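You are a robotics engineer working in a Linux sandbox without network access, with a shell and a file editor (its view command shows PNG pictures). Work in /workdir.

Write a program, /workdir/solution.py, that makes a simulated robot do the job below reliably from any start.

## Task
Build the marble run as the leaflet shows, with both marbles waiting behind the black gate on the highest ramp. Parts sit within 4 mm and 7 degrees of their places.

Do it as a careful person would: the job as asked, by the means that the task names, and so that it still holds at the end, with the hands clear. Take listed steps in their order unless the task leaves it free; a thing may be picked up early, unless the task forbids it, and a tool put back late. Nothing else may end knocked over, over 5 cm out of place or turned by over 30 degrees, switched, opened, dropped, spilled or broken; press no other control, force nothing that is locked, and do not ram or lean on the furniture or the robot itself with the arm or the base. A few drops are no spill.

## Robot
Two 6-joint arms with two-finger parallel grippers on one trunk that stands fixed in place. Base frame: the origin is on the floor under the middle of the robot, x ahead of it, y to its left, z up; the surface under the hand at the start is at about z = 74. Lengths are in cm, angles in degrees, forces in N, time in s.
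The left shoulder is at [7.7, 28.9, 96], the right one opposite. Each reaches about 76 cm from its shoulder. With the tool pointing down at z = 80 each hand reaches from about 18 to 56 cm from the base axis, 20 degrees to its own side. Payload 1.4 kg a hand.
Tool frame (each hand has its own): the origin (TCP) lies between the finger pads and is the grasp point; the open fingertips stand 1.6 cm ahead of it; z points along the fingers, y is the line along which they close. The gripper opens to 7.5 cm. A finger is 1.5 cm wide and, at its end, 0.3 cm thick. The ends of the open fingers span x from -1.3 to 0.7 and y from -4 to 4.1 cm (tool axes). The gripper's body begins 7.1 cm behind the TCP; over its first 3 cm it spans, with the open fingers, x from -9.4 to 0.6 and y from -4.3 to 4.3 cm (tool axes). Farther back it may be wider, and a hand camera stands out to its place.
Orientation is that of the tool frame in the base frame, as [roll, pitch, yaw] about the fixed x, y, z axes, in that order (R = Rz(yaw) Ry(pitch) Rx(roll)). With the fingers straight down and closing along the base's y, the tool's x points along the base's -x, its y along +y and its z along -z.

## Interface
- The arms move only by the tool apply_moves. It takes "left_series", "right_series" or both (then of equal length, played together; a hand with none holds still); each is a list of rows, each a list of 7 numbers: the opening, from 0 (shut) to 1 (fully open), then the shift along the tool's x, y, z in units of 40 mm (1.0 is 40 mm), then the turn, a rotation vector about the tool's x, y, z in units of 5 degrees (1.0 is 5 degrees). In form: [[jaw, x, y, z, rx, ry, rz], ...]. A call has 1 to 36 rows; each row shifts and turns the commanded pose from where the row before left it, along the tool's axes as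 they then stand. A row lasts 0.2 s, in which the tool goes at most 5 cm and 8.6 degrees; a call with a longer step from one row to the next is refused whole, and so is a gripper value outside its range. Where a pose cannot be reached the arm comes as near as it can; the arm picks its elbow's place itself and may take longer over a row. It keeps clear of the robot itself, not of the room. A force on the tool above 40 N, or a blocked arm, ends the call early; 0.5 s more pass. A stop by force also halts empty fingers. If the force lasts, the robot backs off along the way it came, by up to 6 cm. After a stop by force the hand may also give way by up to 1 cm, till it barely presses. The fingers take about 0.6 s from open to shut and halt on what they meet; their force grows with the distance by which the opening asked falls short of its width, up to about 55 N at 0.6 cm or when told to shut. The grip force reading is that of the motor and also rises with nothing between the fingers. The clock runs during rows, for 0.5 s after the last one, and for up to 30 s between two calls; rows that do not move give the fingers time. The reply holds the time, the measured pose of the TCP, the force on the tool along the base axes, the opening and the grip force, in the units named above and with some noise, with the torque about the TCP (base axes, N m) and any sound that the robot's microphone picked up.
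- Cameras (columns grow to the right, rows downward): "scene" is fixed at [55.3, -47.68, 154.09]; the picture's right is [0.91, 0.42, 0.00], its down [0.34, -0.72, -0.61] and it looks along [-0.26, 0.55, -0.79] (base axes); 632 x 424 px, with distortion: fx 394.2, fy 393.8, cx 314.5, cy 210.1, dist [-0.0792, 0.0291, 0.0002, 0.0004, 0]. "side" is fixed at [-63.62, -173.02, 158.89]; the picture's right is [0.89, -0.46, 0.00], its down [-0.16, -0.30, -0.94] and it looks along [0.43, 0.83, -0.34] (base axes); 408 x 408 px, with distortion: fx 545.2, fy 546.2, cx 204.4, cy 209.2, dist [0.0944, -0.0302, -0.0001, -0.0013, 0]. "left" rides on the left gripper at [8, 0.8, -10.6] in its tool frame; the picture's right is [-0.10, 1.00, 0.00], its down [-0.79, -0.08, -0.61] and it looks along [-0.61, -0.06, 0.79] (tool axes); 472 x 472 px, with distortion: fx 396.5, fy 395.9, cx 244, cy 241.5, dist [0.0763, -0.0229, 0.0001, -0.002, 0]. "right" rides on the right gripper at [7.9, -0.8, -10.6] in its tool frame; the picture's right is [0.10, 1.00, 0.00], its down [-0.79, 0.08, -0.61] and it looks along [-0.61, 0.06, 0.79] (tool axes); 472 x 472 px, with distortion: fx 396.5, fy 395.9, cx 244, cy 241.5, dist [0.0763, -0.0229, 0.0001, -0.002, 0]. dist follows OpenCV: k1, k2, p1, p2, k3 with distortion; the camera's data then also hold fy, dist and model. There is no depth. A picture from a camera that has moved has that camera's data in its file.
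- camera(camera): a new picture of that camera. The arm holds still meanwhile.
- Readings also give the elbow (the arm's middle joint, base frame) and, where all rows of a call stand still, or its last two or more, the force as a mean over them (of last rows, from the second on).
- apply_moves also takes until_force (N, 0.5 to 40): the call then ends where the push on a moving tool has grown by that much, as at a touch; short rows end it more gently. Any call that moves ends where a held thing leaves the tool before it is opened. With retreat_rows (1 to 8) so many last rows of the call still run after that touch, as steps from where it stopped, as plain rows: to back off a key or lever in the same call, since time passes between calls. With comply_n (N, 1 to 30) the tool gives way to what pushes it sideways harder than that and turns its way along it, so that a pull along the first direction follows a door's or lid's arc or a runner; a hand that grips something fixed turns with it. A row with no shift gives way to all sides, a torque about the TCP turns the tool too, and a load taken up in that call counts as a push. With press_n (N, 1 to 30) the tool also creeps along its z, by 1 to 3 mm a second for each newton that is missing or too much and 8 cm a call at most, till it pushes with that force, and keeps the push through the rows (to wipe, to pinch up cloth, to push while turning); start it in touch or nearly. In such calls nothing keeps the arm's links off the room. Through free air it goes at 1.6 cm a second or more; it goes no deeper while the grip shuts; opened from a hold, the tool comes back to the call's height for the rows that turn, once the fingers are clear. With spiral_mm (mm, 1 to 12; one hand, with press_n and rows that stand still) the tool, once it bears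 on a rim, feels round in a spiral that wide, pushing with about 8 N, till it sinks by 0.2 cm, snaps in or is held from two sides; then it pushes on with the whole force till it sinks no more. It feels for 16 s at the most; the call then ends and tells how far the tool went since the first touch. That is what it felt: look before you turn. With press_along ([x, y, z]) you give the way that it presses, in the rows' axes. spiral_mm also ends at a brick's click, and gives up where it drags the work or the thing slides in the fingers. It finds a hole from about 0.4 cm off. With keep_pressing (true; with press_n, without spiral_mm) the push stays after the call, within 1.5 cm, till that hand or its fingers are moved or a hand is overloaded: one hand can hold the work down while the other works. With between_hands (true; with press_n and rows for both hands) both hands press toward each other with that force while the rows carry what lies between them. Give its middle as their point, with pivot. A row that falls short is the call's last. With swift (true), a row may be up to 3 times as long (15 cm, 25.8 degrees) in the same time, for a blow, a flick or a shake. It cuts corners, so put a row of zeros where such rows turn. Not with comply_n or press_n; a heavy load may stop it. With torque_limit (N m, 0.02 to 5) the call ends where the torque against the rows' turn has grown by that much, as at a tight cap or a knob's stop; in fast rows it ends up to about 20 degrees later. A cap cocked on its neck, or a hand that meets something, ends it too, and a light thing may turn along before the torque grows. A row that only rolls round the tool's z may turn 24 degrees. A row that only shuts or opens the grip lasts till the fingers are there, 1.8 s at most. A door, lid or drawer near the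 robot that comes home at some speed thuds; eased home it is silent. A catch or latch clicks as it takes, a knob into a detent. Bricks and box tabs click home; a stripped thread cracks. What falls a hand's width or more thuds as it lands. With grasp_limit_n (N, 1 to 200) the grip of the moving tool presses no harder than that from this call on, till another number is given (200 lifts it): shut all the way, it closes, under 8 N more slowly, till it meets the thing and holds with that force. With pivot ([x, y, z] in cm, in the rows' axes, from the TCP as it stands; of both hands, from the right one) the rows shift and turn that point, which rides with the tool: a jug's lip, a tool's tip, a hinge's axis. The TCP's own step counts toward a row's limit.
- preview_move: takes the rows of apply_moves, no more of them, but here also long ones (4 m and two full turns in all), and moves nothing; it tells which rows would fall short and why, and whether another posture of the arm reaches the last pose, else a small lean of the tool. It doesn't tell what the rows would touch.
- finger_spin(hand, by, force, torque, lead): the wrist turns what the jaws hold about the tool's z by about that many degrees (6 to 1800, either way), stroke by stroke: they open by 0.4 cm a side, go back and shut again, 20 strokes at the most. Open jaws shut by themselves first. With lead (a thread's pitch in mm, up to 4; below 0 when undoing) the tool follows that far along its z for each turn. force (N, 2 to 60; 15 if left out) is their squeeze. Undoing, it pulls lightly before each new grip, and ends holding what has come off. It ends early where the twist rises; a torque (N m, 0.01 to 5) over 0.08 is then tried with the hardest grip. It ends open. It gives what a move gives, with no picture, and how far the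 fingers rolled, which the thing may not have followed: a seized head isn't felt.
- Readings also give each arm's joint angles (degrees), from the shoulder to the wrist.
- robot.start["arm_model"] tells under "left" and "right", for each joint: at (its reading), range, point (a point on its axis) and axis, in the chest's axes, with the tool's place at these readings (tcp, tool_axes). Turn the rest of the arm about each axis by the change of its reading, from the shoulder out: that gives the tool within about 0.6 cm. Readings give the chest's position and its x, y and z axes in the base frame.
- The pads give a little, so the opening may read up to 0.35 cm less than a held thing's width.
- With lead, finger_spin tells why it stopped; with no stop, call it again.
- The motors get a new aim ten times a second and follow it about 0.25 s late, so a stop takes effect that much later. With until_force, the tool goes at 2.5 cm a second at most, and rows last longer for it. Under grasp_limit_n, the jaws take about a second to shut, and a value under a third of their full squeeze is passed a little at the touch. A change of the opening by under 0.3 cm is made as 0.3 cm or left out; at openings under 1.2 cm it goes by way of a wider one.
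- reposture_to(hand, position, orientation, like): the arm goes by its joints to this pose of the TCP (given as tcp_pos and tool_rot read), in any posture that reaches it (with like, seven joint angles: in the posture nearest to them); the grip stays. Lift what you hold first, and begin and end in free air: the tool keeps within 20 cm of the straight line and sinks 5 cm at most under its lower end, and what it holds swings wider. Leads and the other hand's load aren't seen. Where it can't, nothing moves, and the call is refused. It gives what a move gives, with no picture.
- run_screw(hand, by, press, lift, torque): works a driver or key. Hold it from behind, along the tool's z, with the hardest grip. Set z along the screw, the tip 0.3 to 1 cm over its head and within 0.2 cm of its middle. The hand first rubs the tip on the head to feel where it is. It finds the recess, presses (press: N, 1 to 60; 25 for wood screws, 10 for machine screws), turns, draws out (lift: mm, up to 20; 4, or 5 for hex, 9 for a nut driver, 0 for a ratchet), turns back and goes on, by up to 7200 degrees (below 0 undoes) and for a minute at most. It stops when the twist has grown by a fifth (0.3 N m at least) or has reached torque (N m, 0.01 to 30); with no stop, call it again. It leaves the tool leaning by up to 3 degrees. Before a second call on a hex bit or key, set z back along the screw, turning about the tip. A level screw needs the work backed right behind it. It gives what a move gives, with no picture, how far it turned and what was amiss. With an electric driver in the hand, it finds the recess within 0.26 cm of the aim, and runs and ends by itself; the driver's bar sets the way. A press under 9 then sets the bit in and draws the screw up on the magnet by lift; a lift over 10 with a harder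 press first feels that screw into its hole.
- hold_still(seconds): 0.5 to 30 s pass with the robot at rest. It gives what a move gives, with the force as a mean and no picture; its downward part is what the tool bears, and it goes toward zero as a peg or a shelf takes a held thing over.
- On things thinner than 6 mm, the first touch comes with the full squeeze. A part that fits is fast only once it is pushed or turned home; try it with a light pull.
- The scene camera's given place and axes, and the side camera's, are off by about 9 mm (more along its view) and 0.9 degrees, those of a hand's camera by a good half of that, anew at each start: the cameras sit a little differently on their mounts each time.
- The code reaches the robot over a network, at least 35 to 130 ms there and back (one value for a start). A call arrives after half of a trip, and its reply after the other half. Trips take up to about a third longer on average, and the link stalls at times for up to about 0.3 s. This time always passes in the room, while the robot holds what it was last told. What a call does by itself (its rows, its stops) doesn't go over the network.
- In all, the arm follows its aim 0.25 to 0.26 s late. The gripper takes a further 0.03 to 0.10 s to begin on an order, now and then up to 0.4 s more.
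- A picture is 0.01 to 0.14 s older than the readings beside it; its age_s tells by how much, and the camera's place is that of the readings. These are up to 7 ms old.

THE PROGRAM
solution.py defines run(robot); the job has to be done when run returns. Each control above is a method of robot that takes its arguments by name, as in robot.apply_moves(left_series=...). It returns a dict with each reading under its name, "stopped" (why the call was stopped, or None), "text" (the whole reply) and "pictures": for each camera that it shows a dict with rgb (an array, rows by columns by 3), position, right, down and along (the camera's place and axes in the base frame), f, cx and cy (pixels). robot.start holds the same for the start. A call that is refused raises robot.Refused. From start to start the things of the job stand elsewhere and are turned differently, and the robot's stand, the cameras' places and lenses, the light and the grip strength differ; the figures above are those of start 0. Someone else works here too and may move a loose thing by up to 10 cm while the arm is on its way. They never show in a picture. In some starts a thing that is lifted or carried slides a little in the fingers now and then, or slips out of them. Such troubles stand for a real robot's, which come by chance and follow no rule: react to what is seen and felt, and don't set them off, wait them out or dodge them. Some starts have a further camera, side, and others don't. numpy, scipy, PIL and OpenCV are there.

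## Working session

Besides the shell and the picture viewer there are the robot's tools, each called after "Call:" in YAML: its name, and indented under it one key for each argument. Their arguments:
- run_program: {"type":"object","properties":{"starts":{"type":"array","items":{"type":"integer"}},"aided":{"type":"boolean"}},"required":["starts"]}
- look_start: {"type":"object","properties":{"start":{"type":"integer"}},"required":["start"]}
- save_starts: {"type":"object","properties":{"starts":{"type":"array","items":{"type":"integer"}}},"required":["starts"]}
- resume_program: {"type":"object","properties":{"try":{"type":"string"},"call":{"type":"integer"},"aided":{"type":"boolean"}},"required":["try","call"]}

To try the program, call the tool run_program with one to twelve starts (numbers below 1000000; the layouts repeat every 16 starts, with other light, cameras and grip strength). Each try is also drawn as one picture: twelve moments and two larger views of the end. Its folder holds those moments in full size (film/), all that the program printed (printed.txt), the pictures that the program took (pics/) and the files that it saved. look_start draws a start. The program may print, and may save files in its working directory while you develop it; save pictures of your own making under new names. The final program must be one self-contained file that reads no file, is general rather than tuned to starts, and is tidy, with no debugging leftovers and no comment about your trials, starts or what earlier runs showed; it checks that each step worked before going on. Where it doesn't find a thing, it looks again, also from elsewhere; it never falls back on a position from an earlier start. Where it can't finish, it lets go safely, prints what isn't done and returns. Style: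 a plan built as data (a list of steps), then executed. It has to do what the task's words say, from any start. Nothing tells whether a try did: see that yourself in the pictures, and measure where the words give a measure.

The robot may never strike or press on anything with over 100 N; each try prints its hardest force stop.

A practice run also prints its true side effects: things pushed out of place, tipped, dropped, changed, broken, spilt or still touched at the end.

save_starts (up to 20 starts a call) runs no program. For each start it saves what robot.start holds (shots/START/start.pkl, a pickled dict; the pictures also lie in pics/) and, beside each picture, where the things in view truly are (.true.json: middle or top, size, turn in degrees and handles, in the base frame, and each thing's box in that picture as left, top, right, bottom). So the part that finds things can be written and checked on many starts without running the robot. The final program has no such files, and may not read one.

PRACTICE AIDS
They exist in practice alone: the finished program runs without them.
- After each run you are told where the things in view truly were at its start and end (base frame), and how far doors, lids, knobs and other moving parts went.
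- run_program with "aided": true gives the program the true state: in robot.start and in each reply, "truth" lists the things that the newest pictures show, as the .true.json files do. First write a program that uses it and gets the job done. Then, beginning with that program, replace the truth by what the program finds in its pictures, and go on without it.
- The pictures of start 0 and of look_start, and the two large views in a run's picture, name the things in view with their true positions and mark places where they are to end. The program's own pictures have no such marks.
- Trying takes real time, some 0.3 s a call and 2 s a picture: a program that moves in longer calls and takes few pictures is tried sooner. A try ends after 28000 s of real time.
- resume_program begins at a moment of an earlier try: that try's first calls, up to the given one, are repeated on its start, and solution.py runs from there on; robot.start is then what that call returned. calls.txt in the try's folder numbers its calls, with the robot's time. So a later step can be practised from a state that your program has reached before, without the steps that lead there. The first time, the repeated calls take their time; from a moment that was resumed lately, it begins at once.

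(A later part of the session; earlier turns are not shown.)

```bash
cd /workdir && cat src/h_job.py | head -520
```

```text
# ---------------------------------------------------------------- the leaflet as data

# seat: the part's pose on what it rests on; depth: how far it goes into or over that;
# foot: the point of the part that enters first; play: how well that has to be aimed;
# wobble: how far it may then sit off (cm across, cm up, degrees of tilt and of turn);
# let_go: where it is released, from its seat, if it is to roll there by itself.
Step = collections.namedtuple('Step', 'label part on seat depth foot play wobble let_go', defaults=[None])


def post_and_ramp(colour):
    post, half = colour + ' post', POSTS[colour] / 2
    return [Step(post, post, 'base', SOCKETS[colour] @ flat(0, 0, half - SOCKET_DEPTH),
                 SOCKET_DEPTH + 0.1, (0, 0, -half), 0.045, (0.04, 0.02, 0.3, 1)),
            Step('ramp on the ' + post, 'ramp', post, flat(0, 0, half - COLLAR_DEPTH),
                 COLLAR_DEPTH, (0, 0, 0), 0.045, (0.12, 0.1, 1.2, 1.5))]


def marble_step(label, x):
    seat, start = (apply(TROUGH, (along, 0, FLOOR + MARBLE + 0.01)) for along in (x, -2.0))
    return Step(label, 'marble', TOP_RAMP, pose(seat), 0, (0, 0, 0), 0.12, (0.2, 0.1, 0.1, 0.1),
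                start - seat + 1.4 * EZ)


FLOOR, TOP_RAMP = 0.31, 'ramp on the red post'
PLAN = [Step('cup', 'cup', 'base', flat(*RING, 0), 0.42, (0, 0, 0), 0.04, (0.08, 0.04, 0.4, 0.1)),
        *post_and_ramp('blue'), *post_and_ramp('green'), *post_and_ramp('yellow'), *post_and_ramp('red'),
        Step('gate', 'gate', TOP_RAMP, pose(apply(TROUGH, (SLOT, 0, FLOOR))),
             1.27, (0, 0, 0), 0.04, (0.1, 0.06, 3, 1.5)),
        marble_step('first marble', SLOT - 0.2 - MARBLE),
        marble_step('second marble', SLOT - 0.2 - 3 * MARBLE)]
STEPS = {step.label: step for step in PLAN}


# ---------------------------------------------------------------- doing the job

MOUNT_SPREAD = (0.3, 0.3, 0.5, 0.3, 0.3, 0.3)
PATIENCE = 8                # how often a step may go wrong
HOVER = 0.7                 # how far above its mouth a part is lined up


class Builder:
    def __init__(self, robot):
        self.world = World(robot)
        self.planner = Planner(self.world)
        eye = Picture(robot.start['pictures']['scene']).eye[:3, 3]
        self.parks = {arm: self.planner.park(arm, eye) for arm in self.world.arms}
        self.built, self.checked, self.unfound = {}, set(), set()

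    # -- getting about

    def travel(self, arm, *goals):
        """Go to the first of some postures to which there is a way."""
        for goal, caution in itertools.product(goals, (1.0, 0.35)):
            legs = self.planner.way(arm, goal, caution)
            if legs:
                for path, pace in legs:
                    arm.follow(path, pace)
                return
        raise Trouble(f'no free way for the {arm.name} arm')

    def reach(self, arm, tool):
        q, room = arm.joints_for(tool)
        if room < 1:
            raise Trouble(f'the {arm.name} arm cannot reach that far')
        self.travel(arm, q)

    def park(self, arm):
        if np.abs(arm.q - self.parks[arm]).max() > 3:
            self.travel(arm, self.parks[arm], *PARKS)

    # -- getting to know the table

    def calibrate(self, arm):
        """Learn the errors of an arm and of its camera's mount from pictures of the base."""
        world, base = self.world, self.built['base']
        self.park(world.other(arm))
        given, doubt = base.pose, 3.0 if base.doubt > 0.4 else 0.01
        sights, views, visited = [], [], []
        for opening in (7.5, 5.0, 3.0, 6.5, 4.0, 7.5, 5.5, 7.0):
            qs = self.planner.viewpoints(arm, base.pose[:3, 3], (24, 29, 34), 3.0 if sights else 5.0)
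            if sights:
                novelty = np.linalg.norm((qs[:, None] - visited) * (1, 1, 1, 1, 1, 0.5), axis=2).min(axis=1)
                order = np.argsort(-novelty)[len(qs) // 8:]
            else:
                order = np.argsort(np.abs(qs[:, 4:] - (90, 0)).sum(axis=1))[len(views):]
            arm.opening = opening
            self.travel(arm, *qs[order[:9:3]])
            picture = world.look(arm)
            visited.append(arm.q)
            views.append((picture, finger_edges(arm.width), []))
            fit = world.find_base(picture, 1.0 if sights else 2.0)
            if fit:
                world.learn_colours(picture, fit.poses[base])
                sights.append((arm.q, inverse(picture.eye) @ fit.poses[base], fit.cover))
                base.pose = arm.calibrate(sights, given, doubt)
                arm.calibrated = len(sights) > 1
            if len(sights) == 5:
                break
        if len(sights) < 3:
            raise Trouble(f'the {arm.name} hand cannot make out the base')
        mount = arm.mount
        fit = Fit(views, lambda x: [inverse(mount @ nudge(x))] * len(views), MOUNT_SPREAD, 4000)
        arm.mount = mount @ nudge(fit.x)
        base.pose, base.doubt = arm.calibrate(sights, given, doubt), 0.3
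        self.last_fit = fit

    def overlook(self, point, distance=34, nth=0):
        """A picture of a point from above, by the hand on its side if that can."""
        for arm in self.world.arms[::1 if point[1] < 0 else -1]:
            qs = self.planner.viewpoints(arm, point, (distance, distance + 6), 3.0)
            if len(qs):
                plain = np.abs(qs[:, 4:] - (90, 0)).sum(axis=1) + np.arange(len(qs))
                order = self.planner.random.permutation(len(qs)) if nth else np.argsort(plain)
                self.park(self.world.other(arm))
                arm.opening = 7.5
                self.travel(arm, *qs[order[:3]])
                return self.world.look(arm)
        return None

    def rise(self, arm):
        """Lift a hand clear of the parts before they are known."""
        arm.follow(np.array([arm.q, arm.q - np.eye(6)[1] * 12]), 3.0)

    def overview(self, names):
        """Find things with the scene camera, which is aligned by whatever is well known."""
        world = self.world
        for arm in world.arms:
            self.park(arm)
        scene = world.look()
        world.things = [thing for thing in world.things if thing.doubt < 0.5]
        for base in world.named('base'):
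            world.learn_colours(scene, base.pose)
        world.discover(scene, names)
        if world.missing('base') and not self.inspect('base'):
            raise Trouble('the base is not to be seen')
        self.built['base'], = world.named('base')

    def inspect(self, name):
        """Find a fixture afresh with a hand's camera, and the parts that it holds."""
        world, known = self.world, self.world.named(name)
        area = np.reshape(FIXTURES[name], (2, 2)).T
        for nth in range(8):
            spot = known[0].centre[:2] if known and nth < 3 else self.planner.random.uniform(*area)
            picture = self.overlook(np.r_[spot, BOARD + 3], 34, nth)
            if picture:
                world.things = [thing for thing in world.things if thing not in known]
                world.discover(picture, [name])
                if not world.missing(name):
                    self.examine(picture, [part for part in HOMES if HOMES[part][0] == name], False)
                    return True
                world.things += known
        return False

    def survey(self):
        """Find the base, the boards and the parts, and calibrate both arms."""
        right, left = self.world.arms
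        plain = [*FIXTURES, *(name for name in PARTS if name not in ('gate', 'ramp'))]
        for chore, item in [(self.rise, right), (self.rise, left), (self.overview, plain),
                            (self.calibrate, right), (self.overview, plain), (self.inspect, 'post board'),
                            (self.calibrate, left), (self.inspect, 'ramp board')]:
            for tries_left in (2, 1, 0):
                try:
                    chore(item)
                    break
                except Trouble as trouble:
                    print(trouble)
                    if not tries_left:
                        raise

    def lost(self):
        return [name for name in PARTS if self.world.missing(name) and name not in self.unfound]

    def search(self):
        """Look for missing parts where they last were, with the scene camera, then all over the table."""
        world = self.world
        for name in self.lost():
            if name in world.last_seen:
                self.examine(self.overlook(world.last_seen.pop(name), 32), self.lost())
        if self.lost():
            for arm in world.arms:
                self.park(arm)
            scene = world.look()
            for fallen in (False, True):
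                for name in self.lost():
                    for hint in world.hints(scene, name, fallen):
                        if world.missing(name):
                            self.examine(self.overlook(hint, 26), self.lost(), fallen)
        for nth, spot in itertools.product(range(2), TOUR):
            if self.lost():
                self.examine(self.overlook(np.array([*spot, BOARD]), 34, nth), self.lost())
        self.unfound.update(self.lost())

    def examine(self, picture, names, fallen=True):
        """Check the known parts against a picture, and look in it for missing ones."""
        if picture:
            lost = self.lost()
            self.world.review(picture, [thing for thing in self.world.things if thing.name in PARTS])
            names = [*names, *(name for name in self.lost() if name not in lost)]
            self.world.discover(picture, names)
            if fallen:
                self.world.discover(picture, names, True)

    # -- close looks

    def seated(self, thing, step, times=1.0):
        """Set a part's pose to its seat, and give the freedom that it has there."""
        across, up, tilt, yaw = times * np.array(step.wobble)
        thing.pose = self.built[step.on].pose @ step.seat
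        return Freedom([thing], pose(thing.centre), (across, across, up, tilt, tilt, yaw))

    def sight_build(self, picture, focus='base'):
        """Bring the pose of the base and all on it up to date, as this hand sees it from here."""
        world, base, thing = self.world, self.built['base'], self.built[focus]
        group = [base, *world.carried(base)]
        centre = pose((picture.arm.pose[:3, 3] + base.centre) / 2)
        freedoms = [] if thing is base else [self.seated(thing, STEPS[focus])]
        for reach in (0.2, 1.0):
            whole = Freedom(group, centre, reach * np.array([1, 1, 1, 1.5, 1.5, 2]))
            fit = world.refit(picture, whole, *freedoms)
            if fit.count < 30:
                return None
            if fit.match > 0.42:
                base.pose, thing.pose = fit.poses[base], fit.poses[thing]
                return fit
        base.doubt = 3.0
        raise Trouble('the base is not where it was')

    def sight_held(self, picture, thing, settled=False):
        """Bring a held part's pose up to date; it may have slid or turned between the pads.

        A settled pose is given up only for one that fits clearly better.
        """
        arm, refit, before = thing.carrier, self.world.refit, thing.local
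        least = EXPECTED * GOOD_MATCH[thing.name]

        def tried(reach, start=arm.centred(before)):
            thing.local = start
            found = refit(picture, Freedom([thing], arm.pose @ pose(PAD), (reach, 0.04, reach, 0.4, 12 * reach, 0.5)))
            thing.local = before
            return found

        def merit(found):
            return found.match - 0.03 * gap(found.poses[thing], thing.pose)[0]

        kept = refit(picture, Freedom([thing], thing.pose, [1e-3] * 6), tries=0)
        fit, wider = tried(0.2), tried(0.8)
        if wider.match > max(fit.match + 0.04, least):
            fit = wider
        if gap(fit.poses[thing], thing.pose)[0] > 0.5:
            ray, slid = unit(PAD - arm.mount[:3, 3]) * (1, 0, 1), inverse(arm.pose) @ fit.poses[thing]
            fit = max(fit, *(tried(0.3, pose(k * ray) @ slid) for k in (-1.2, -0.6, 0.6, 1.2)), key=merit)
        if fit.match < kept.match + (0.06 if settled else -0.05):
            fit = kept
        if fit.count > 20 and fit.match < least:
            swings = (swung(arm.centred(before), np.r_[0 * EY, angle * EY], PAD) for angle in range(-90, 91, 15))
            fit = max((tried(0.8, start) for start in swings), key=lambda fit: fit.score)
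            if fit.match < GOOD_MATCH[thing.name]:
                fit = kept
                if not settled:
                    thing.doubt += 1
                    raise Trouble(f'the {thing.name} is not seen in the hand')
        thing.pose, thing.doubt = fit.poses[thing], 0.3
        return fit

    def sight_offered(self, picture, thing):
        """Bring a part that the other hand holds out up to date, as this hand sees it."""
        frame = pose(thing.centre, picture.eye[:3, :3])
        fits = [self.world.refit(picture, Freedom([thing], frame, (reach, reach, 0.3, 1.5, 1.5, 1.5)), tries=1200)
                for reach in (0.5, 1.2)]
        fit = fits[int(fits[1].match > fits[0].match + 0.04)]
        if fit.match < EXPECTED * GOOD_MATCH[thing.name] or fit.count < 12:
            raise Trouble(f'the {thing.name} is not seen in the other hand')
        thing.pose = fit.poses[thing]
        return fit

    def sight_loose(self, picture, thing):
        """Bring a part that is to be taken up to date."""
        world, ground = self.world, self.world.under(thing)
        if ground is self.built['base']:
            self.sight_build(picture)
        elif ground:
            world.register(picture, ground)
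            if world.at_home(picture, thing):
                return
        if not any(world.confirm(picture, thing, reach) for reach in (max(0.4, thing.doubt), 1.6)):
            world.forget(thing)
            world.discover(picture, [thing.name])
            raise Trouble(f'the {thing.name} is not where it was')

    def verdict(self, picture, step):
        """How a picture shows a built part: 'right', 'askew' with its pose, 'gone' or 'hidden'."""
        thing = self.built[step.label]
        if not self.sight_build(picture, step.on):
            return 'hidden', None
        fit, wider = (self.world.refit(picture, self.seated(thing, step, times)) for times in (1, 8))
        if wider.match > max(fit.match + 0.08, GOOD_MATCH[thing.name]):
            fit = wider
        if fit.count < 20 or fit.share < 0.2:
            return 'hidden', None
        if fit.match < EXPECTED * GOOD_MATCH[thing.name]:
            return 'gone' if fit.share > 0.45 else 'hidden', None
        place, ray = fit.poses[thing], unit(thing.centre - picture.eye[:3, 3])
        off = apply(place, thing.kind.middle) - thing.centre
        off -= 0.65 * (off @ ray) * ray             # distance is what a camera judges worst
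        near = np.linalg.norm(off) < max(0.35, 3.5 * step.wobble[0]) and gap(thing.pose, place)[1] < 6.5
        return 'right' if near else 'askew', place

    # -- handling

    def approach(self, hold, thing, sight):
        """Bring the open hand round a part, looking twice on the way, and shut it."""
        world, arm, grasp, away = self.world, hold.arm, hold.grasp, hold.away
        thing.relabel(hold.turn)
        arm.opening, effort = grasp.opening, self.planner.key(arm, thing.pose @ grasp.tool)
        self.planner.failed[effort] += 1
        self.reach(arm, away(thing.pose @ grasp.tool, LOOK_BACK))
        tips = hand_dots(0)[0]
        near = next((back for back in (3, 4, 5)
                     if thing.kind.distance(apply(away(grasp.tool, back), tips)).min() > 0.8), 6)
        for back in (near, 0):
            picture, expected = world.look(arm), thing.centre
            sight(picture, thing)
            if back:
                world.review(picture, [other for other in world.things if other is not thing and
                                       other.name in PARTS and np.linalg.norm(other.centre - expected) < 14])
            path = arm.line(thing.pose @ grasp.tool)
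            if (np.linalg.norm(thing.centre - expected) > 2
                    or world.clearance(arm, path, grasp.opening, [thing]).min() < -self.planner.slack):
                raise Trouble(f'the way to the {thing.name} is not as planned')
            if back:
                arm.opening = self.planner.opening(arm, grasp, thing, path)
            goal = away(thing.pose @ grasp.tool, back)
            arm.slide(goal, 0.9 if back else 0.6)
            for _ in range(4):
                if arm.trim(goal, PAD, (0.2, 0.2, 0.3) if back else (0.12, 0.12, 0.3), 2.5):
                    break
        opening = arm.opening
        if np.linalg.norm(arm.miss(goal, PAD, False)[0][:3]) < 0.7:
            arm.grip(0, thing.kind.force)
        if abs(arm.width - grasp.width) > 0.35 or arm.width < 0.15:
            arm.grip(opening)
            arm.slide(away(arm.pose, LOOK_BACK))
            raise Trouble(f'the {thing.name} was not gripped as meant')
        self.planner.failed[effort] -= 1
        thing.pass_to(arm)
        arm.grasp = grasp
        thing.local = arm.centred(thing.local)

    def let_go(self, arm, thing, away):
        path = arm.line(away(arm.pose, LOOK_BACK))
        arm.grip(self.planner.opening(arm, arm.grasp, thing, path))
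        if thing.carrier is arm:
            thing.pass_to(None)
        arm.slide(arm.tool(path[-1]), 0.7)

    def take(self, hold, thing):
        arm = hold.arm
        self.park(self.world.other(arm))
        self.approach(hold, thing, self.sight_loose)
        arm.slide((raised if thing.kind.lift else hold.away)(arm.pose, LIFT), 0.6)
        self.sight_held(self.world.look(arm), thing)

    def hand_over(self, hold, thing, offer):
        giver = thing.carrier
        self.park(hold.arm)
        self.travel(giver, offer)
        self.sight_held(self.world.look(giver), thing)
        self.approach(hold, thing, self.sight_offered)
        self.let_go(giver, thing, backed)
        self.park(giver)
        self.sight_held(self.world.look(hold.arm), thing)

    def seat(self, step):
        """Where a step's part is let go, in the room."""
        place = self.built[step.on].pose @ step.seat
        return place if step.let_go is None else place @ pose(step.let_go)

    def put(self, hold, thing, step):
        arm, world = hold.arm, self.world
        thing.relabel(inverse(hold.turn))
        placing = Placing(self, thing, step)
        self.planner.failed[self.planner.key(arm, placing.goal(0))] += 1
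        self.park(world.other(arm))
        self.reach(arm, placing.goal(step.depth + 3))
        placing.sight(False)
        placing.insert()
        self.let_go(arm, thing, hold.away)
        thing.pass_to(self.built['base'])
        self.built[step.label] = thing
        if self.verdict(world.look(arm), step)[0] == 'right':
            self.checked.add(step.label)

    def check(self, step):
        """Look from several sides whether a built part sits right; other parts in sight count too."""
        thing, verdicts, place = self.built[step.label], collections.Counter(), None
        for nth in range(4):
            picture = self.overlook(thing.centre, 28, nth)
            verdict, seen = self.verdict(picture, step) if picture else ('hidden', None)
            verdicts[verdict] += 1
            place = place if seen is None else seen
            if verdict == 'right' or verdicts['askew'] > 1:
                break
        if not verdicts['right'] and verdicts['askew'] + verdicts['gone'] > 1:
            del self.built[step.label]
            thing.pass_to(None)
            self.checked -= {step.on, PLAN[PLAN.index(step) - 1].label}
            if place is None:
                self.world.forget(thing)
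            else:
                thing.pose = place
            raise Trouble(f'the {thing.name} does not sit as the leaflet shows')
        self.checked.add(step.label)
        self.checked.update(other.label for other in PLAN if picture and other.label not in self.checked
                            and other.label in self.built and self.verdict(picture, other)[0] == 'right')

    def lay_down(self, thing):
        """Free a hand by laying its part on a free place."""
        arm, (place, away) = thing.carrier, self.planner.resting_site(thing)
        tool = raised(place, 2.0 * (thing.doubt > 1)) @ inverse(thing.local)
        self.park(self.world.other(arm))
        self.reach(arm, raised(tool, LIFT))
        arm.slide(tool, 0.6)
        self.let_go(arm, thing, away)
        self.world.forget(thing)

    # -- the course of the job

    def held(self):
        return [thing for thing in self.world.things if thing.carrier in self.world.arms]

    def work(self, step):
        """One action toward a step of the plan."""
        world = self.world
        if step.label in self.built:
            return self.check(step)
        for thing in self.held():
            if thing.name != step.part or thing.doubt > 2:
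                self.lay_down(thing)
        if not self.held():
            self.unfound.discard(step.part)
            self.search()
        world.settle()
        things = [thing for thing in world.named(step.part) if thing not in self.built.values()]
        things = self.held() or sorted(things, key=lambda thing: -abs(thing.centre[1]))
        seat = self.seat(step)
        site = Site(seat, step.depth + 3, apply(seat, step.foot) + (step.depth + 0.3) * EZ)
        thing, actions = self.planner.choose(things, site)
        if not actions:
            for thing in things:
                (self.lay_down if thing.carrier else world.forget)(thing)
            raise Trouble(f'no way to bring a {step.part} to its place')
        verb, hold, offer = actions[0]
        if verb == 'take':
            self.take(hold, thing)
        elif verb == 'pass':
            self.hand_over(hold, thing, offer)
        else:
            self.put(hold, thing, step)

    def recover(self):
        """After trouble: note what has left the hands, and find the base again if it has moved."""
        world, base = self.world, self.built['base']
        for thing in self.held():
            arm = thing.carrier
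            arm.grip(0, thing.kind.force)
            if arm.width < max(arm.grasp.width - 0.8, 0.15):
                world.forget(thing)
        for nth in range(3):
            if base.doubt > 1:
                picture = self.overlook(base.centre, 34, nth)
                fit = picture and world.find_base(picture, 2.0)
                if fit:
                    base.pose, base.doubt = fit.poses[base], 0.3

    def build(self):
        """Work through the plan; a step that goes wrong is looked at afresh."""
        troubles, troubled = collections.Counter(), False
        while to_do := [step for step in PLAN if step.label not in self.checked]:
            try:
                if troubled:
                    troubled = False
                    self.recover()
                self.work(to_do[0])
            except Trouble as trouble:
                print(f'{to_do[0].label}: {trouble}')
                troubles[to_do[0].label] += 1
                troubled = True
                if troubles[to_do[0].label] > PATIENCE:
                    raise

    def finish(self):
        """Leave the hands empty and clear, and tell what is not done."""
        chores = [(self.lay_down, thing) for thing in self.held()]
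        for chore, item in chores + [(self.park, arm) for arm in self.world.arms]:
            try:
                chore(item)
            except Trouble as trouble:
                print(trouble)
        undone = [step.label for step in PLAN if step.label not in self.checked]
        print('Not done: ' + ', '.join(undone) if undone else 'The marble run is built.')


class Placing:
    """A held part on its way into its seat, steered by the hand's camera."""

    def __init__(self, builder, thing, step):
        self.builder, self.thing, self.step, self.arm = builder, thing, step, thing.carrier
        self.bias = np.zeros(3)         # where the part seems to be, from where it is
        self.offsets = itertools.cycle((-0.1, 0.1, -0.2, 0.2, 0, -0.3, 0.3))

    def goal(self, height):
        """The tool's pose that has the part so high over its seat."""
        return pose(self.bias + height * EZ) @ self.builder.seat(self.step) @ inverse(self.thing.local)

    @property
    def foot(self):
        return apply(self.thing.local, self.step.foot)

    @property
    def height(self):
```

```bash
cd /workdir && sed -n 520,600p src/h_job.py; cat src/c_parts.py
```

```text
    def height(self):
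        return (apply(self.arm.pose, self.foot) - apply(self.goal(0), self.foot))[2]

    def sight(self, settled=True):
        picture = self.builder.world.look(self.arm)
        self.builder.sight_held(picture, self.thing, settled)
        return self.builder.sight_build(picture, self.step.on)

    def line_up(self, height, sinking):
        near = self.step.play * np.array([1, 1, 3])
        for _ in range(10):
            self.sight()
            if (sinking and self.height < height
                    or self.arm.trim(self.goal(height), self.foot, near, 1.5, sinking)):
                break

    def press(self, height):
        self.arm.slide(self.goal(height), 0.35, free=False)
        self.arm.relax()
        self.sight()

    def enter(self):
        """Line the part up just over the mouth and press it home."""
        arm, mouth = self.arm, self.step.depth
        q, _ = arm.joints_for(self.goal(mouth))
        q[1] += HOVER / arm.chain.slopes(q, apply(self.goal(mouth), self.foot))[2, 1]
        arm.slide(arm.tool(q), 0.6)
        self.line_up(mouth, True)
        arm.sink(self.foot, max(self.height - mouth + 0.35, 0.1))
        self.press(mouth - 1.0)
        for beyond in (0.4, 0.9):
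            if 0.2 < self.height < mouth - 0.2:
                self.press(-beyond)

    def seek(self):
        """Try for the mouth. The camera judges distance worst, so each new try is nearer or farther.

        Seen from above, the height at which a rim stops the part tells which of the two.
        """
        arm, mouth = self.arm, self.step.depth
        for nth in range(8):
            self.enter()
            if self.height < min(0.35, mouth * (0.3 + 0.08 * nth)):
                return
            ray, high = unit(apply(arm.pose, self.foot) - (arm.pose @ arm.mount)[:3, 3]), self.height - mouth
            if nth < 2 and ray[2] < -0.65 and 0.1 < abs(high) and high > -0.5 * mouth:
                self.bias += ray / ray[2] * np.clip(high, -0.3, 0.3)
            else:
                self.bias = unit(ray * (1, 1, 0)) * next(self.offsets)
            arm.slide(self.goal(mouth + 1.6), 0.6)
            self.sight()
        raise Trouble(f'the {self.thing.name} does not go in')

    def insert(self):
        """Bring the part to where it is let go; after trouble, draw it straight up again."""
        try:
            if self.step.depth:
                self.seek()
            else:
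                self.arm.slide(self.goal(0), 0.6)
                self.line_up(0, False)
        except Trouble:
            self.arm.slide(raised(self.arm.pose, max(self.step.depth + 3 - self.height, 1)), 0.6)
            raise


def run(robot):
    builder = Builder(robot)
    try:
        builder.survey()
        builder.build()
        builder.checked -= {step.label for step in PLAN if step.part in ('cup', 'ramp', 'marble')}
        builder.build()
    except Trouble as trouble:
        print(f'Giving up: {trouble}')
    builder.finish()
# ---------------------------------------------------------------- the parts (cm)

TABLE, BOARD, DECK = 74.0, 74.9, 76.6       # tops of the table, the parts boards and the base
POSTS = {'blue': 5.8, 'green': 9.4, 'yellow': 13.0, 'red': 16.6}
SOCKETS = {'blue': flat(6, -1, 0, 90), 'green': flat(-1, -6, 0, 0),     # x: the way its ramp runs
           'yellow': flat(-6, 1, 0, -90), 'red': flat(1, 6, 0, 180)}
RING = (6.0, 6.6)
PEGS = [(0.6, y) for y in (-8.8, -2.4, 4.0, 10.4)]
HOLDERS = {'blue': (3.5, 5), 'green': (-4, 5), 'yellow': (3.5, 11), 'red': (-4, 11)}
HOMES = {'ramp': ('ramp board', [flat(*peg, 0.3, yaw) for peg in PEGS for yaw in (0, 180)]),
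         'gate': ('post board', [flat(4.5, -2.5, 0)]),
         **{colour + ' post': ('post board', [flat(*holder, POSTS[colour] / 2)])
            for colour, holder in HOLDERS.items()}}
SOCKET_DEPTH, COLLAR_DEPTH, SLOT, MARBLE = 2.0, 2.1, 2.84, 1.25
FALL = math.tan(math.radians(8))
TROUGH = np.array([[1, 0, 0, 0], [0, 1, 0, 0], [-FALL, 0, 1, 2.43], [0, 0, 0, 1]])

PAD = (0, 0, 0.6)                           # the middle of the grip, in the tool's frame
Grasp = collections.namedtuple('Grasp', 'tool width opening cost')
TRICKY = 3.0                                # the cost of grasps that are a last resort


def finger_rings(opening, side):
    """A finger's sections from its end back to the palm, in the tool's frame."""
    sections = [(1.55, -0.55, 0.27), (-1.2, -3.0, 0.75), (-4.0, -5.5, 1.9), (-6.6, -9.4, 2.5)]
    return np.array([[(x, side * (opening / 2 + y), z)
                      for x, y in ((0.58, 0), (0.58, thick), (back, 0.3), (back, 0))]
                     for z, back, thick in sections])


@functools.lru_cache(None)
def gripper(opening):
    """The hand's body at an opening, and dots all over it."""
    body = Shape()
    body.solids = [block((-9.4, 0.6), (-4.5, 4.5), (-10.1, -6.6)),
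                   block((-8.6, -0.2), (-4.2, 4.2), (-14, -10.1)),
                   block((-0.2, 8), (-1.2, 1.2), (-12.6, -11.2)),
                   block((6.8, 9.4), (-2, 2), (-12.2, -9.4))]
    dots = []
    for solid in body.solids:
        sides = zip(solid.corners.min(0), solid.corners.max(0))
        grid = np.array(list(itertools.product(*(np.linspace(a, b, math.ceil((b - a) / 2.2) + 1)
                                                 for a, b in sides))))
        dots += list(grid[solid.distance(grid) > -0.01])
    for side in (-1, 1):
        rings = finger_rings(opening, side)
        for low, high, rows in zip(rings, rings[1:], (5, 3, 3)):
            body.solids.append(Solid(np.r_[low, high]))
            for inner, outer, outer_back, inner_back in np.linspace(low, high, rows + 1):
                count = math.ceil((inner[0] - inner_back[0]) / 1.5) + 1
                dots += [*np.linspace(inner, inner_back, count), *np.linspace(outer, outer_back, count)]
    return body, np.unique(np.round(dots, 3), axis=0)


def hand_dots(opening):
    """Dots all over the hand, and a margin for each that grows away from the fingertips."""
    dots = gripper(round(opening, 1))[1]
    return dots, 0.7 * ramp_up(-dots[:, 2], 1, 8)


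def hand_shape(opening, own):
    """What of a hand can hide things from a camera: from its own, the palm and fingers alone."""
    shape, solids = Shape(), gripper(round(opening, 1))[0].solids
    shape.solids = solids[:1] + solids[4:] if own else solids
    return shape


def finger_edges(opening):
    """The outline of the two fingers as their own hand's camera sees it."""
    edges = Shape(step=0.2)
    outer = np.array([(0.57, 0.27, 1.3), (0.585, 0.74, -1.2), (0.595, 1.9, -4.0)])
    outer[0, 1] = 0.305
    inner = np.array([(-0.64, 0, 1.4), (-1.775, 0, 0.14), (-5.5, 0.25, -4.0)])
    end = np.array([(0.57, 0.03, 1.51), (0.57, 0.24, 1.51)])
    for side in (-1, 1):
        for line, out in ((outer, side * EY), (inner, -side * EY), (end, EZ)):
            line = (line + (0, opening / 2, 0)) * (1, side, 1)
            for a, b in zip(line, line[1:]):
                for point in edges.along(a, b):
                    edges.add_samples([point, unit(b - a), out, out], Shape.OUTER, '')
    return edges


def grasps(point, across, way, leans, width, gap=1.3, depth=0.6, cost=0.0):
    """Grasps that close across a point, coming in along a way that leans about the closing line."""
    for side, lean in itertools.product((1, -1), leans):
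        y, z = side * across, turn(across * lean) @ way
        tool = pose(point, np.c_[np.cross(y, z), y, z]) @ pose((0.15, 0, -depth))
        yield Grasp(tool, width, min(width + gap, 7.5), cost + min(abs(lean), 90) / 150)


class Kind:
    """What a sort of part looks like, how it can lie and how it can be held."""

    def __init__(self, shape, solids=None, turns=(0,), flips=(), holds=(), weight_at=None, step=0.5,
                 force=45, lift=4.5):
        self.shape, self.solids, self.step = shape, solids or shape.solids, step
        self.force, self.lift = force, lift     # the grip's force; how far it is lifted straight up
        self.hider = shape
        corners = np.concatenate([solid.corners for solid in self.solids])
        self.corners, self.box = corners, block(*zip(corners.min(0), corners.max(0)))
        self.hull, self.middle, self.radius = Solid(corners), self.box.middle, self.box.radius
        edges = [np.linspace(a, b, math.ceil(np.linalg.norm(b - a) / 1.5) + 1)
                 for solid in self.solids for a, b, _, _ in solid.edges()]
        dots = np.concatenate(edges)
        self.dots = dots[np.unique(np.round(dots / 0.7), axis=0, return_index=True)[1]]
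        self.same = np.array([pose(axes=turn(EZ * yaw) @ turn(flip))
                              for flip in (0 * EX, *flips) for yaw in turns])
        self.period = 360 / len(turns)
        self.grasps = sorted(filter(self.takes, holds), key=lambda grasp: grasp.cost)
        self.rests = self.resting(self.middle if weight_at is None else np.array(weight_at))

    def distance(self, points, radii=0):
        """Distance of points, or balls, from the part; from its box where that is far enough."""
        out = self.box.distance(points)
        near = out - radii < 4
        if near.any():
            out[near] = np.min([solid.distance(points[near]) for solid in self.solids], axis=0)
        return out - radii

    def takes(self, grasp):
        """Whether the hand fits round the part, open and shut."""
        _, shut = gripper(grasp.width + 0.1)
        palm = shut[shut[:, 2] < -6]
        return (self.distance(apply(grasp.tool, shut)).min() > 0.02
                and self.distance(apply(grasp.tool, palm)).min() > 0.6)

    def resting(self, centre):
        """The poses in which the part can lie on a level surface, upright first."""
        hull, downs, rests = self.hull, [], []
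        for k in np.argsort(hull.normals[:, 2]):
            normal, offset = hull.normals[k], hull.offsets[k]
            foot = centre - (centre @ normal + offset + 0.01) * normal
            known = any((self.same[:, :3, :3] @ normal @ down > 0.97).any() for down in downs)
            if hull.distance(foot) < -0.005 and not known:
                downs.append(normal)
                axes = Rotation.align_vectors([-EZ], [normal])[0].as_matrix()
                rests.append(pose((0, 0, -offset), axes))
        return rests

    def yaws(self, rest):
        """The turns about the vertical at which the part, lying so, looks different."""
        if not len(self.shape.rows):
            return [0]
        alike = sum((rest @ same @ inverse(rest))[2, 2] > 0.99 for same in self.same)
        span = np.hypot(*(apply(rest, self.corners) - apply(rest, self.middle))[:, :2].T).max()
        count = 1 if alike > 8 else math.ceil(2 * np.pi / alike * span / self.step / 1.3)
        return np.arange(count) * 360 / alike / count

    def levelled(self, place):
        """The pose set straight, if it is close to one in which the part can lie."""
        ups = np.array([(place @ same @ inverse(rest))[:3, 2] for rest in self.rests for same in self.same])
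        up = ups[ups[:, 2].argmax()]
        if up[2] < 0.99 or not len(self.shape.rows):
            return place
        return swung(place, np.r_[0, 0, 0, np.degrees(np.cross(up, EZ))], apply(place, self.middle))


def make_base():
    shape = Shape([block((-10, 10), (-10, 10), (-2.3, 0))], 'wood', 0.5)
    shape.solids, shape.step = [block((-10, 10), (-10, 10), (-2.3, -0.08))], 0.35
    for colour, socket in SOCKETS.items():
        for half, z, up, out, tint in ((1.5, 0.1, 1, 1, colour), (1.5, 0, -1, 1, colour), (1.09, 0.1, 1, -1, '')):
            shape.add_square(half, z, up, out, Shape.FAINT, tint, socket[:2, 3])
    shape.step = 0.6
    for radius, out in ((3.3, 1), (3.0, -1)):
        shape.add_circle(radius, 0.42, 1, out, Shape.OUTER, 'white', RING)
    return Kind(shape, [block((-10, 10), (-10, 10), (TABLE - DECK, 0))], step=0.7)


def make_board(length, fittings):
    shape = Shape([block((-8, 8), (-length / 2, length / 2), (-0.9, 0))], 'wood', 0.6)
    shape.add([block((x - a, x + a), (y - b, y + b), (0, height))
               for x, y, a, b, height in fittings], '')
    kind = Kind(shape, step=0.8)
    kind.hider = Shape()
    kind.hider.solids = shape.solids[1:]
    return kind


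def make_leaflet():
    sheet = block((-21, 21), (0, 0.2), (0, 29.7), pose(axes=turn((-26.8, 0, 0))))
    return Kind(Shape([sheet], 'white', 1.2), step=1.5,
                solids=[sheet, Solid(np.r_[sheet.corners, [(-15, 19.3, 0), (15, 19.3, 0)]])])


def make_post(colour):
    half = POSTS[colour] / 2
    holds = [*grasps((0, 0, half - 1.3), EY, -EZ, range(-100, 101, 10), 2.0, gap=1.6),
             *grasps((0, 0, max(half - 4.5, 0)), EY, -EZ, range(-120, 121, 15), 2.0, gap=1.6, cost=1.0)]
    return Kind(Shape([block((-1, 1), (-1, 1), (-half, half))], colour, 0.2, 0.115),
                turns=(0, 90, 180, 270), flips=[180 * EX], holds=holds, step=0.4)


def make_ramp():
    high, low = -6.9, 5.7
    collar = np.array(list(itertools.product((-1.46, 1.46), (-1.46, 1.46), (0.0, 1.0))))
    collar[:, 2] *= TROUGH[2, 3] - FALL * collar[:, 0]
    solids = [block((high, low), (-1.9, 1.9), (0, 0.31), TROUGH),
              block((high, low), (1.6, 1.9), (0, 1.6), TROUGH),
              block((high, low), (-1.9, -1.6), (0, 1.6), TROUGH),
              block((high, high + 4.3), (-1.9, -1.6), (0, 3.1), TROUGH),
              block((high, high + 0.3), (-1.9, 1.9), (0, 1.6), TROUGH), Solid(collar)]
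    ribs = [block((SLOT + 0.25 * a, SLOT + 0.45 * a), (1.36 * b, 1.6 * b), (0.31, 1.58), TROUGH)
            for a in (-1, 1) for b in (-1, 1)]
    holds = []
    for x, cost in ((0, 0), (-1.6, 0.4), (1.6, 0.5), (-4.8, 1.2), (4.4, 1.4)):
        holds += grasps(apply(TROUGH, (x, 0, 0.8)), EY, -EZ, range(-170, 181, 10), 3.8, cost=cost)
        holds += grasps(apply(TROUGH, (x, 0, 0.4)), EY, -EZ, range(120, 241, 20), 3.8, depth=0.8, cost=cost + 0.5)
    for side in (-1, 1):
        holds += grasps((0, 0, 1.0), EX, side * EY, range(-90, 91, 15), 2.92, cost=2.0)
    for y in (-0.5, 0.5):
        holds += grasps(apply(TROUGH, (high + 0.15, y, 1.35)), EX, -EZ, range(-45, 46, 15), 0.3,
                        gap=2.0, depth=0.95, cost=TRICKY)
    holds += grasps((0, 0, 0.8), EY, EZ, range(-75, 76, 15), 2.92, cost=2.0)
    return Kind(Shape(solids + ribs), solids, holds=holds, weight_at=(-0.8, 0, 2.9))


def make_cup():
    shape = Round(2.95, 2.8, 'orange', 0.3)
    for radius, z, up, out in ((2.95, 2.8, 1, 1), (2.65, 2.8, 1, -1), (2.95, 0, -1, 1)):
        shape.add_circle(radius, z, up, out, Shape.OUTER, 'orange')
    holds = [*grasps((0, 0, 1.7), EY, -EZ, range(-60, 61, 15), 5.9, gap=1.6),
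             *grasps((0, 0, 1.1), EY, -EZ, range(120, 241, 30), 5.9, gap=1.6)]
    return Kind(shape, turns=range(0, 360, 15), holds=holds, force=18)


def make_gate():
    solids = [block((-0.2, 0.2), (-1.55, 1.55), (0, 2.3)), block((-0.2, 0.2), (-1.2, 1.2), (2.3, 3.7))]
    holds = [*grasps((0, 0, 3.2), EY, -EZ, range(-70, 71, 10), 2.4, gap=1.6, depth=1.0),
             *grasps((0, 0, 3.0), EX, -EZ, range(-70, 71, 10), 0.4, gap=1.8, cost=0.8),
             *grasps((0, 0, 0.8), EY, -EZ, range(-170, 181, 20), 3.1, depth=1.2, cost=1.0),
             *grasps((0, 0, 0.8), EX, -EZ, range(90, 271, 30), 0.4, gap=1.8, cost=1.0)]
    kind = Kind(Shape(solids, 'black', 0.15, 0.1), turns=(0, 180), holds=holds, step=0.3)
    kind.rests.sort(key=lambda rest: -abs(rest[2, 0]))      # out of its holder it lies flat
    return kind


def make_marble():
    holds = [next(grasps((0, 0, 0), EY, -EZ, [0], 2.5, gap=1.6, depth=0.9))]
    holds += [next(grasps((0, 0, 0), turn(roll * EX) @ EY, turn(roll * EX) @ -EZ, [0], 2.5,
                          gap=0.9, depth=1.45, cost=TRICKY)) for roll in (0, -15, 15, -28, 28)]
    shape = Round(0.98 * MARBLE, 0, 'teal', 0.15)       # its very rim mirrors the surroundings
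    kind = Kind(shape, turns=range(0, 360, 15), holds=holds, step=0.4,
                flips=[lean * EY for lean in range(-60, 61, 15) if lean], force=15, lift=0)
    kind.rests = [pose((0, 0, MARBLE))]
    return kind


def make_kinds():
    holders = [(x, y, 1.5, 1.5, 1.4) for x, y in HOLDERS.values()]
    holders += [(4.5, -2.5, 0.67, 2.03, 0.9), (2.5, -9.8, 0.8, 0.8, 0.3), (-4.5, -9.8, 0.8, 0.8, 0.3)]
    pegs = [(x, y, 1.0, 1.0, 2.3) for x, y in PEGS]
    return {'base': make_base(), 'leaflet': make_leaflet(),
            'post board': make_board(28, holders), 'ramp board': make_board(27, pegs),
            'cup': make_cup(), 'ramp': make_ramp(), 'gate': make_gate(), 'marble': make_marble(),
            **{colour + ' post': make_post(colour) for colour in POSTS}}
```

```bash
cd /workdir && cat src/g_plan.py
```

```text
# ---------------------------------------------------------------- planning

LOOK_BACK = 7.0             # how far before a grasp the hand stops to look
LIFT = 4.5                  # how far a part is first moved from where it stood
MEETING = ((22, -12, 99), (38, 12, 113))        # where one hand may pass a part to the other
HAND_OVER = 3.0             # what that costs, against grasps that are awkward or tight
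# turn: which symmetry of the part is meant; away: the way by which the open hand comes and goes.
Hold = collections.namedtuple('Hold', 'arm grasp turn cost away', defaults=[backed])
Site = collections.namedtuple('Site', 'pose rise watch')        # watch: the point to keep in sight
PARKS = [np.array([*angles, 75, 90, 0.0]) for angles in (
    (-42, -38, 87), (-30, -35, 85), (5, -35, 85), (-15, -10, 65), (5, -10, 65))]


class Planner:
    """Chooses postures and paths that keep clear of everything known."""

    def __init__(self, world):
        self.world = world
        self.random = np.random.default_rng(0)
        self.failed = collections.Counter()
        self.slack = 0.0            # how much of the usual room round a grasp is done without

    def way(self, arm, goal, caution=1.0):
        """Legs of a joint path to a posture, each with its pace; None if there is none."""
        load = [dot for thing in self.world.carried(arm) for dot in apply(thing.local, thing.kind.dots)]
        margin, opening = caution * (3.0 if arm.calibrated else 5.0), arm.width if load else arm.opening

        def clear(qs):
            return self.world.clearance(arm, qs, opening, (), load, self.world.other(arm).q)

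        ends = np.array([arm.q, goal])
        at_ends, places = clear(ends), arm.tool(ends)[:, :3, 3]

        def leg(a, b):
            path = np.linspace(a, b, int(arm.lengths(np.linspace(a, b, 6)).sum() / 1.5) + 2)
            tcp = arm.tool(path)[:, :3, 3]
            if arm.chain.room(path).min() < min(2, arm.chain.room(ends).min() - 0.1):
                return None
            away = np.linalg.norm(tcp[:, None] - places, axis=2)
            need = np.minimum(at_ends, 0.7 * caution * at_ends) - 0.2 + 0.15 * caution * away
            need = np.minimum(need.min(axis=1), margin)
            if (clear(path[::4]) < need[::4]).any():
                return None
            gaps = clear(path)
            pace = np.clip(0.6 * ndimage.minimum_filter1d(gaps, 5), 0.9, 3.6)
            return (path, pace[1:]) if (gaps >= need).all() else None

        legs = {}
        for vias in itertools.islice(self.detours(arm, *ends), 120):
            stops = [tuple(q) for q in (arm.q, *vias, goal)]
            for pair in zip(stops, stops[1:]):
                if pair not in legs:
                    legs[pair] = leg(*pair)
                if legs[pair] is None:
                    break
            else:
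                return [legs[pair] for pair in zip(stops, stops[1:])]
        return None

    def detours(self, arm, start, goal):
        """Lists of postures to pass through, the plainest first."""
        def higher(q):
            tool = arm.tool(q)
            straight, room = arm.joints_for(np.array([raised(tool, 6), backed(tool, 6), raised(tool, 13)]))
            return [*straight[room > 3], *(q - np.eye(6)[1] * lift for lift in (12, 25, 40))]

        yield []
        firsts, lasts = higher(start), higher(goal)
        for via in lasts + firsts:
            yield [via]
        yield from sorted(itertools.product(firsts, lasts), key=lambda two: np.abs(two[0] - start).sum()
                          + np.abs(two[1] - goal).sum())
        while True:
            first, last = (vias[self.random.integers(len(vias))] for vias in (firsts, lasts))
            middle = (first + last) / 2 + self.random.normal(size=6) * (20, 15, 15, 15, 20, 25)
            yield [first, middle - np.eye(6)[1] * 10, last]

    def viewpoints(self, arm, point, distances, margin):
        """Postures from which the hand's camera looks down at a point, the steepest first."""
        eyes = []
        for slope, distance, side, roll in itertools.product(
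                (15, 30, 45), distances, range(0, 360, 30), range(-60, 61, 30)):
            axes = turn(EZ * side) @ turn(EY * (180 - slope)) @ turn(EZ * (roll + 90))
            eyes.append(pose(point - distance * axes[:, 2], axes @ turn(-13 * EX)))
        qs, room = arm.joints_for(np.array(eyes) @ inverse(arm.mount))
        qs = qs[(room > 5) & (np.abs(qs[:, 4] - 90) < 45)]
        return qs[self.world.clearance(arm, qs, 7.5) > margin] if len(qs) else qs

    def park(self, arm, eye):
        """The resting posture that hides the least of the table from the scene camera."""
        table = np.array(list(itertools.product(range(20, 66, 5), range(-45, 46, 5), [TABLE + 3])))
        rays = unit(table - eye)

        def hidden(q):
            tool = arm.tool(q)
            to = np.r_[arm.balls(q), apply(tool, [(-3, 0, -8), (-1, 0, -2)])] - eye
            return (((to ** 2).sum(axis=1) - (rays @ to.T) ** 2) < 6 ** 2).any(axis=1).sum()

        return min(PARKS, key=lambda q: hidden(q) + 0.1 * q[0])

    @staticmethod
    def awkward(arm, qs, room):
        """A cost for postures near a limit, with a bent wrist, or with the camera looking level."""
        tools = arm.tool(qs)
        tilt = np.degrees(np.arccos(np.clip(-tools[..., 2, 2], -1, 1)))
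        gaze = (tools @ arm.mount)[..., 2, 2]
        return (np.maximum(9 - room, 0) / 5 + np.abs(qs[..., 4] - 90) / 150 + np.abs(qs[..., 5]) / 500
                + tilt / 100 + 2 * np.maximum(gaze + 0.6, 0))

    def holds(self, arm, thing, grasps, site):
        """The best way, for each grasp, in which an arm can take a part from a site or leave it there."""
        best, (place, rise, watch) = {}, site
        jaws = {(grasp.width, grasp.opening) for grasp in grasps}
        for away, (width, opening) in itertools.product((withdrawn, raised, eased), jaws):
            pairs = [(i, same) for i, grasp in enumerate(grasps) for same in thing.kind.same
                     if grasp.opening == opening and i not in best]
            if not pairs:
                continue
            tools = place @ np.array([same @ grasps[i].tool for i, same in pairs])
            qs, room = arm.joints_for(np.stack([tools, away(tools, 3), away(tools, LOOK_BACK),
                                                raised(tools, rise / 2), raised(tools, rise)], axis=1))
            room = room.min(axis=1)
            able = np.flatnonzero((room > 2.5) & ((tools[:, 2, 2] < -0.7) | (away is withdrawn)))
            if not len(able):
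                continue
            gaps = self.world.clearance(arm, qs[able].reshape(-1, 6), opening, [thing])
            gaps = (gaps.reshape(-1, 5) - (0, 0.1, 0.3, 0.1, 0.2)).min(axis=1)
            for narrow in (width, (width + opening) / 2):
                gaps = np.minimum(gaps, self.world.clearance(arm, qs[able, 0], narrow, [thing]))
            costs = self.awkward(arm, qs[able, 0], room[able]) + 2 * np.maximum(1.2 - gaps, 0)
            costs += 1.5 * self.world.screened((tools[able] @ arm.mount)[:, :3, 3], watch, [thing])
            for k, gap_left, cost in zip(able, gaps, costs):
                i, same = pairs[k]
                cost += self.failed[self.key(arm, tools[k])]
                if gap_left > 0.2 - self.slack and (i not in best or cost < best[i].cost):
                    best[i] = Hold(arm, grasps[i], same, cost, away)
        return best

    def opening(self, arm, grasp, thing, path):
        """The widest opening that leaves the fingers as much room outside as toward the part."""
        def room(opening):
            return self.world.clearance(arm, path, opening, [thing], (), self.world.other(arm).q).min()

        least = room(grasp.opening) - 0.05
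        for opening in np.minimum(grasp.opening + np.array([2.0, 1.4, 0.8, 0.4]), 7.5):
            if room(opening) > min(least, (opening - grasp.width) / 2 - 0.2):
                return opening
        return grasp.opening

    def resting_site(self, thing):
        """A free place between the fixtures where a held part can be laid down, with the hold."""
        world, arm, kind = self.world, thing.carrier, thing.kind
        grasp, (base,) = arm.grasp._replace(tool=inverse(thing.local)), world.named('base')
        spots = itertools.product(base.centre[0] + np.arange(-3, 13, 5), range(-40, 41, 5))
        for spot in sorted(spots, key=lambda spot: np.linalg.norm(spot - thing.centre[:2])):
            for rest, yaw in itertools.product(kind.rests, range(0, 360, 45)):
                place = flat(*spot, world.ground(np.r_[spot, 0])[1] + 0.3, yaw) @ rest
                level = {world.ground(corner) for corner in apply(place, kind.box.corners)}
                dots = apply(raised(place, 1.5), kind.dots)[None]
                if (len(level) == 1 and (base, DECK) not in level
                        and world.distances(dots, np.zeros(1), [thing]) > 1.2):
                    hold = self.holds(arm, thing, [grasp], Site(place, LIFT, place[:3, 3])).get(0)
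                    if hold:
                        return place @ hold.turn, hold.away
        raise Trouble(f'no place to lay the {thing.name} down')

    @staticmethod
    def key(arm, tool):
        """Grasps that come from about the same side count as one when they fail."""
        return arm.name, *np.rint(tool[:3, :2].ravel() * 1.5), *np.rint(tool[:3, 3] / 8)

    @functools.lru_cache(None)
    def offers(self, arm):
        """Postures in which an arm can hold a part out to the other, and to which it then backs off."""
        tools = np.tile(np.eye(4), (12000, 1, 1))
        tools[:, :3, :3] = Rotation.random(len(tools), self.random).as_matrix()
        tools[:, :3, 3] = self.random.uniform(*MEETING, (len(tools), 3))
        qs, room = arm.joints_for(np.stack([tools, backed(tools, LOOK_BACK)], axis=1))
        return qs[(room.min(axis=1) > 6) & (tools[:, 2, 2] < 0.2)][:600]

    @staticmethod
    def backdrop(arm, tools):
        """A cost for tool poses whose camera sees what is held against anything but the table."""
        eyes = (tools @ arm.mount)[:, :3, 3]
        rays = unit(tools[:, :3, 3] - eyes)
        spots = eyes + rays * (eyes[:, 2:] - TABLE) / np.maximum(-rays[:, 2:], 0.05)
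        return ramp_up(np.abs(spots[:, :2] - (47, 0)) - (17, 32), 0, 12).max(axis=1)

    def hand_overs(self, giver, grasp, thing, wanted):
        """Those of the wanted grasps by which the other hand can take over: index, hold, postures."""
        taker, kind = self.world.other(giver), thing.kind
        offers, dark = self.offers(giver), 4 if thing.name == 'gate' else 0.5
        tools, body = giver.tool(offers[:, 0]), hand_shape(grasp.opening, False)
        strain = self.awkward(giver, offers[:, 0], giver.chain.room(offers[:, 0]))
        strain += dark * self.backdrop(giver, tools)
        for i, same in itertools.product(wanted, kind.same[::len(kind.same) // 40 + 1]):
            second = kind.grasps[i]
            across = inverse(grasp.tool) @ same @ second.tool
            dots, radii = hand_dots(second.opening)
            dots = apply(np.array([across, backed(across, 3), pose((0, 0, 3)) @ across]), dots)
            gap_left = np.inf
            for solid in body.solids[::-1]:
                gap_left = min(gap_left, (solid.distance(dots) - radii).min())
                if gap_left < 0.4:
                    break
            else:
                takes = tools @ across
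                qs, room = taker.joints_for(np.stack([takes, backed(takes, LOOK_BACK)], axis=1))
                room = room.min(axis=1)
                costs = strain + self.awkward(taker, qs[:, 0], room) + 2 * dark * self.backdrop(taker, takes)
                order = [k for k in np.argsort(costs + 99 * (room < 7))[:12] if room[k] > 7]
                costs[order] += [4 * self.failed[self.key(taker, takes[k])] for k in order]
                order.sort(key=lambda k: costs[k])
                if order:
                    eye = (backed(across, 4) @ taker.mount)[:3, 3]
                    beyond = eye + 2 * (apply(inverse(grasp.tool), kind.dots) - eye)
                    cost = (costs[order[0]] / 4 + HAND_OVER + max(1.5 - gap_left, 0)
                            + dark * body.hides(eye, beyond).mean())
                    yield i, Hold(taker, second, same, cost), list(zip(offers[order], qs[order]))

    def meeting(self, first, hold, thing, postures):
        """The first of the giver's postures at which both arms keep clear of all else."""
        clearance, load = self.world.clearance, apply(inverse(first.grasp.tool), thing.kind.dots)
        for (offer, retreat), reaches in postures:
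            apart = np.linalg.norm(hold.arm.balls(reaches)[:, :, None] - first.arm.balls(offer), axis=3)
            if ((apart - BALL_RADII - BALL_RADII[:, None]).min() > 2
                    and clearance(first.arm, offer[None], first.grasp.opening, [thing], load) > 3
                    and clearance(first.arm, retreat[None], 7.5, [thing]) > 1.5
                    and clearance(hold.arm, reaches, hold.grasp.opening, [thing]).min() > 3
                    and clearance(hold.arm, reaches[1:], hold.grasp.opening, [thing], partner=offer) > 1):
                return offer
        return None

    def choose(self, things, seat):
        """The first of some parts that can be brought to a seat, and how; with less room if need be."""
        for self.slack, thing in itertools.product((0.0, 0.4), things):
            actions = self.route(thing, seat)
            if actions:
                return thing, actions
        return None, None

    def route(self, thing, seat):
        """The cheapest actions that bring a part to its seat: (verb, hold, the giver's posture)."""
        queue, count = [], itertools.count()
        usable = [grasp for grasp in thing.kind.grasps if self.slack or grasp.cost < TRICKY]
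        ends = {arm: self.holds(arm, thing, usable, seat) for arm in self.world.arms}
        least = {arm: min((end.cost + end.grasp.cost for end in found.values()), default=np.inf)
                 for arm, found in ends.items()}

        def push(estimate, *entry):
            if estimate < np.inf:
                heapq.heappush(queue, (estimate, next(count), *entry))

        def reached(cost, hold, end, actions):
            if end:
                push(cost + end.cost + end.grasp.cost, 'done', cost, end, [*actions, ('put', end, None)], None)
            push(cost + HAND_OVER + 0.5 + least[self.world.other(hold.arm)], 'once', cost, hold, actions, None)
            if len(actions) < 2:
                push(cost + 2 * HAND_OVER + 3 + least[hold.arm], 'twice', cost, hold, actions, None)

        if thing.carrier in self.world.arms:
            arm = thing.carrier
            grasp = arm.grasp._replace(tool=inverse(thing.local))
            reached(0, Hold(arm, grasp, None, 0), self.holds(arm, thing, [grasp], seat).get(0), [])
        else:
            site = Site(thing.pose, thing.kind.lift, thing.centre)
            for arm in self.world.arms:
                for i, hold in self.holds(arm, thing, usable, site).items():
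                    reached(hold.cost + 0.5 * hold.grasp.cost, hold, ends[arm].get(i), [('take', hold, None)])
        effort, passed = 0, set()
        while queue and effort < 30000:
            _, _, verb, cost, hold, actions, extra = heapq.heappop(queue)
            other = self.world.other(hold.arm)
            if verb == 'done':
                return actions
            if verb == 'pass':
                first, i, postures = extra
                offer = None if (hold.arm, i) in passed else self.meeting(first, hold, thing, postures)
                if offer is not None:
                    passed.add((hold.arm, i))
                    reached(cost, hold, ends[hold.arm].get(i), [*actions, ('pass', hold, offer)])
            else:
                wanted = ends[other] if verb == 'once' else range(len(usable))
                effort += len(wanted)
                for i, second, postures in self.hand_overs(hold.arm, hold.grasp, thing, wanted):
                    end = ends[other].get(i)
                    rest = end.cost + end.grasp.cost if end else HAND_OVER + least[hold.arm]
                    push(cost + second.cost + rest, 'pass', cost + second.cost, second, actions, (hold, i, postures))
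        return None
```

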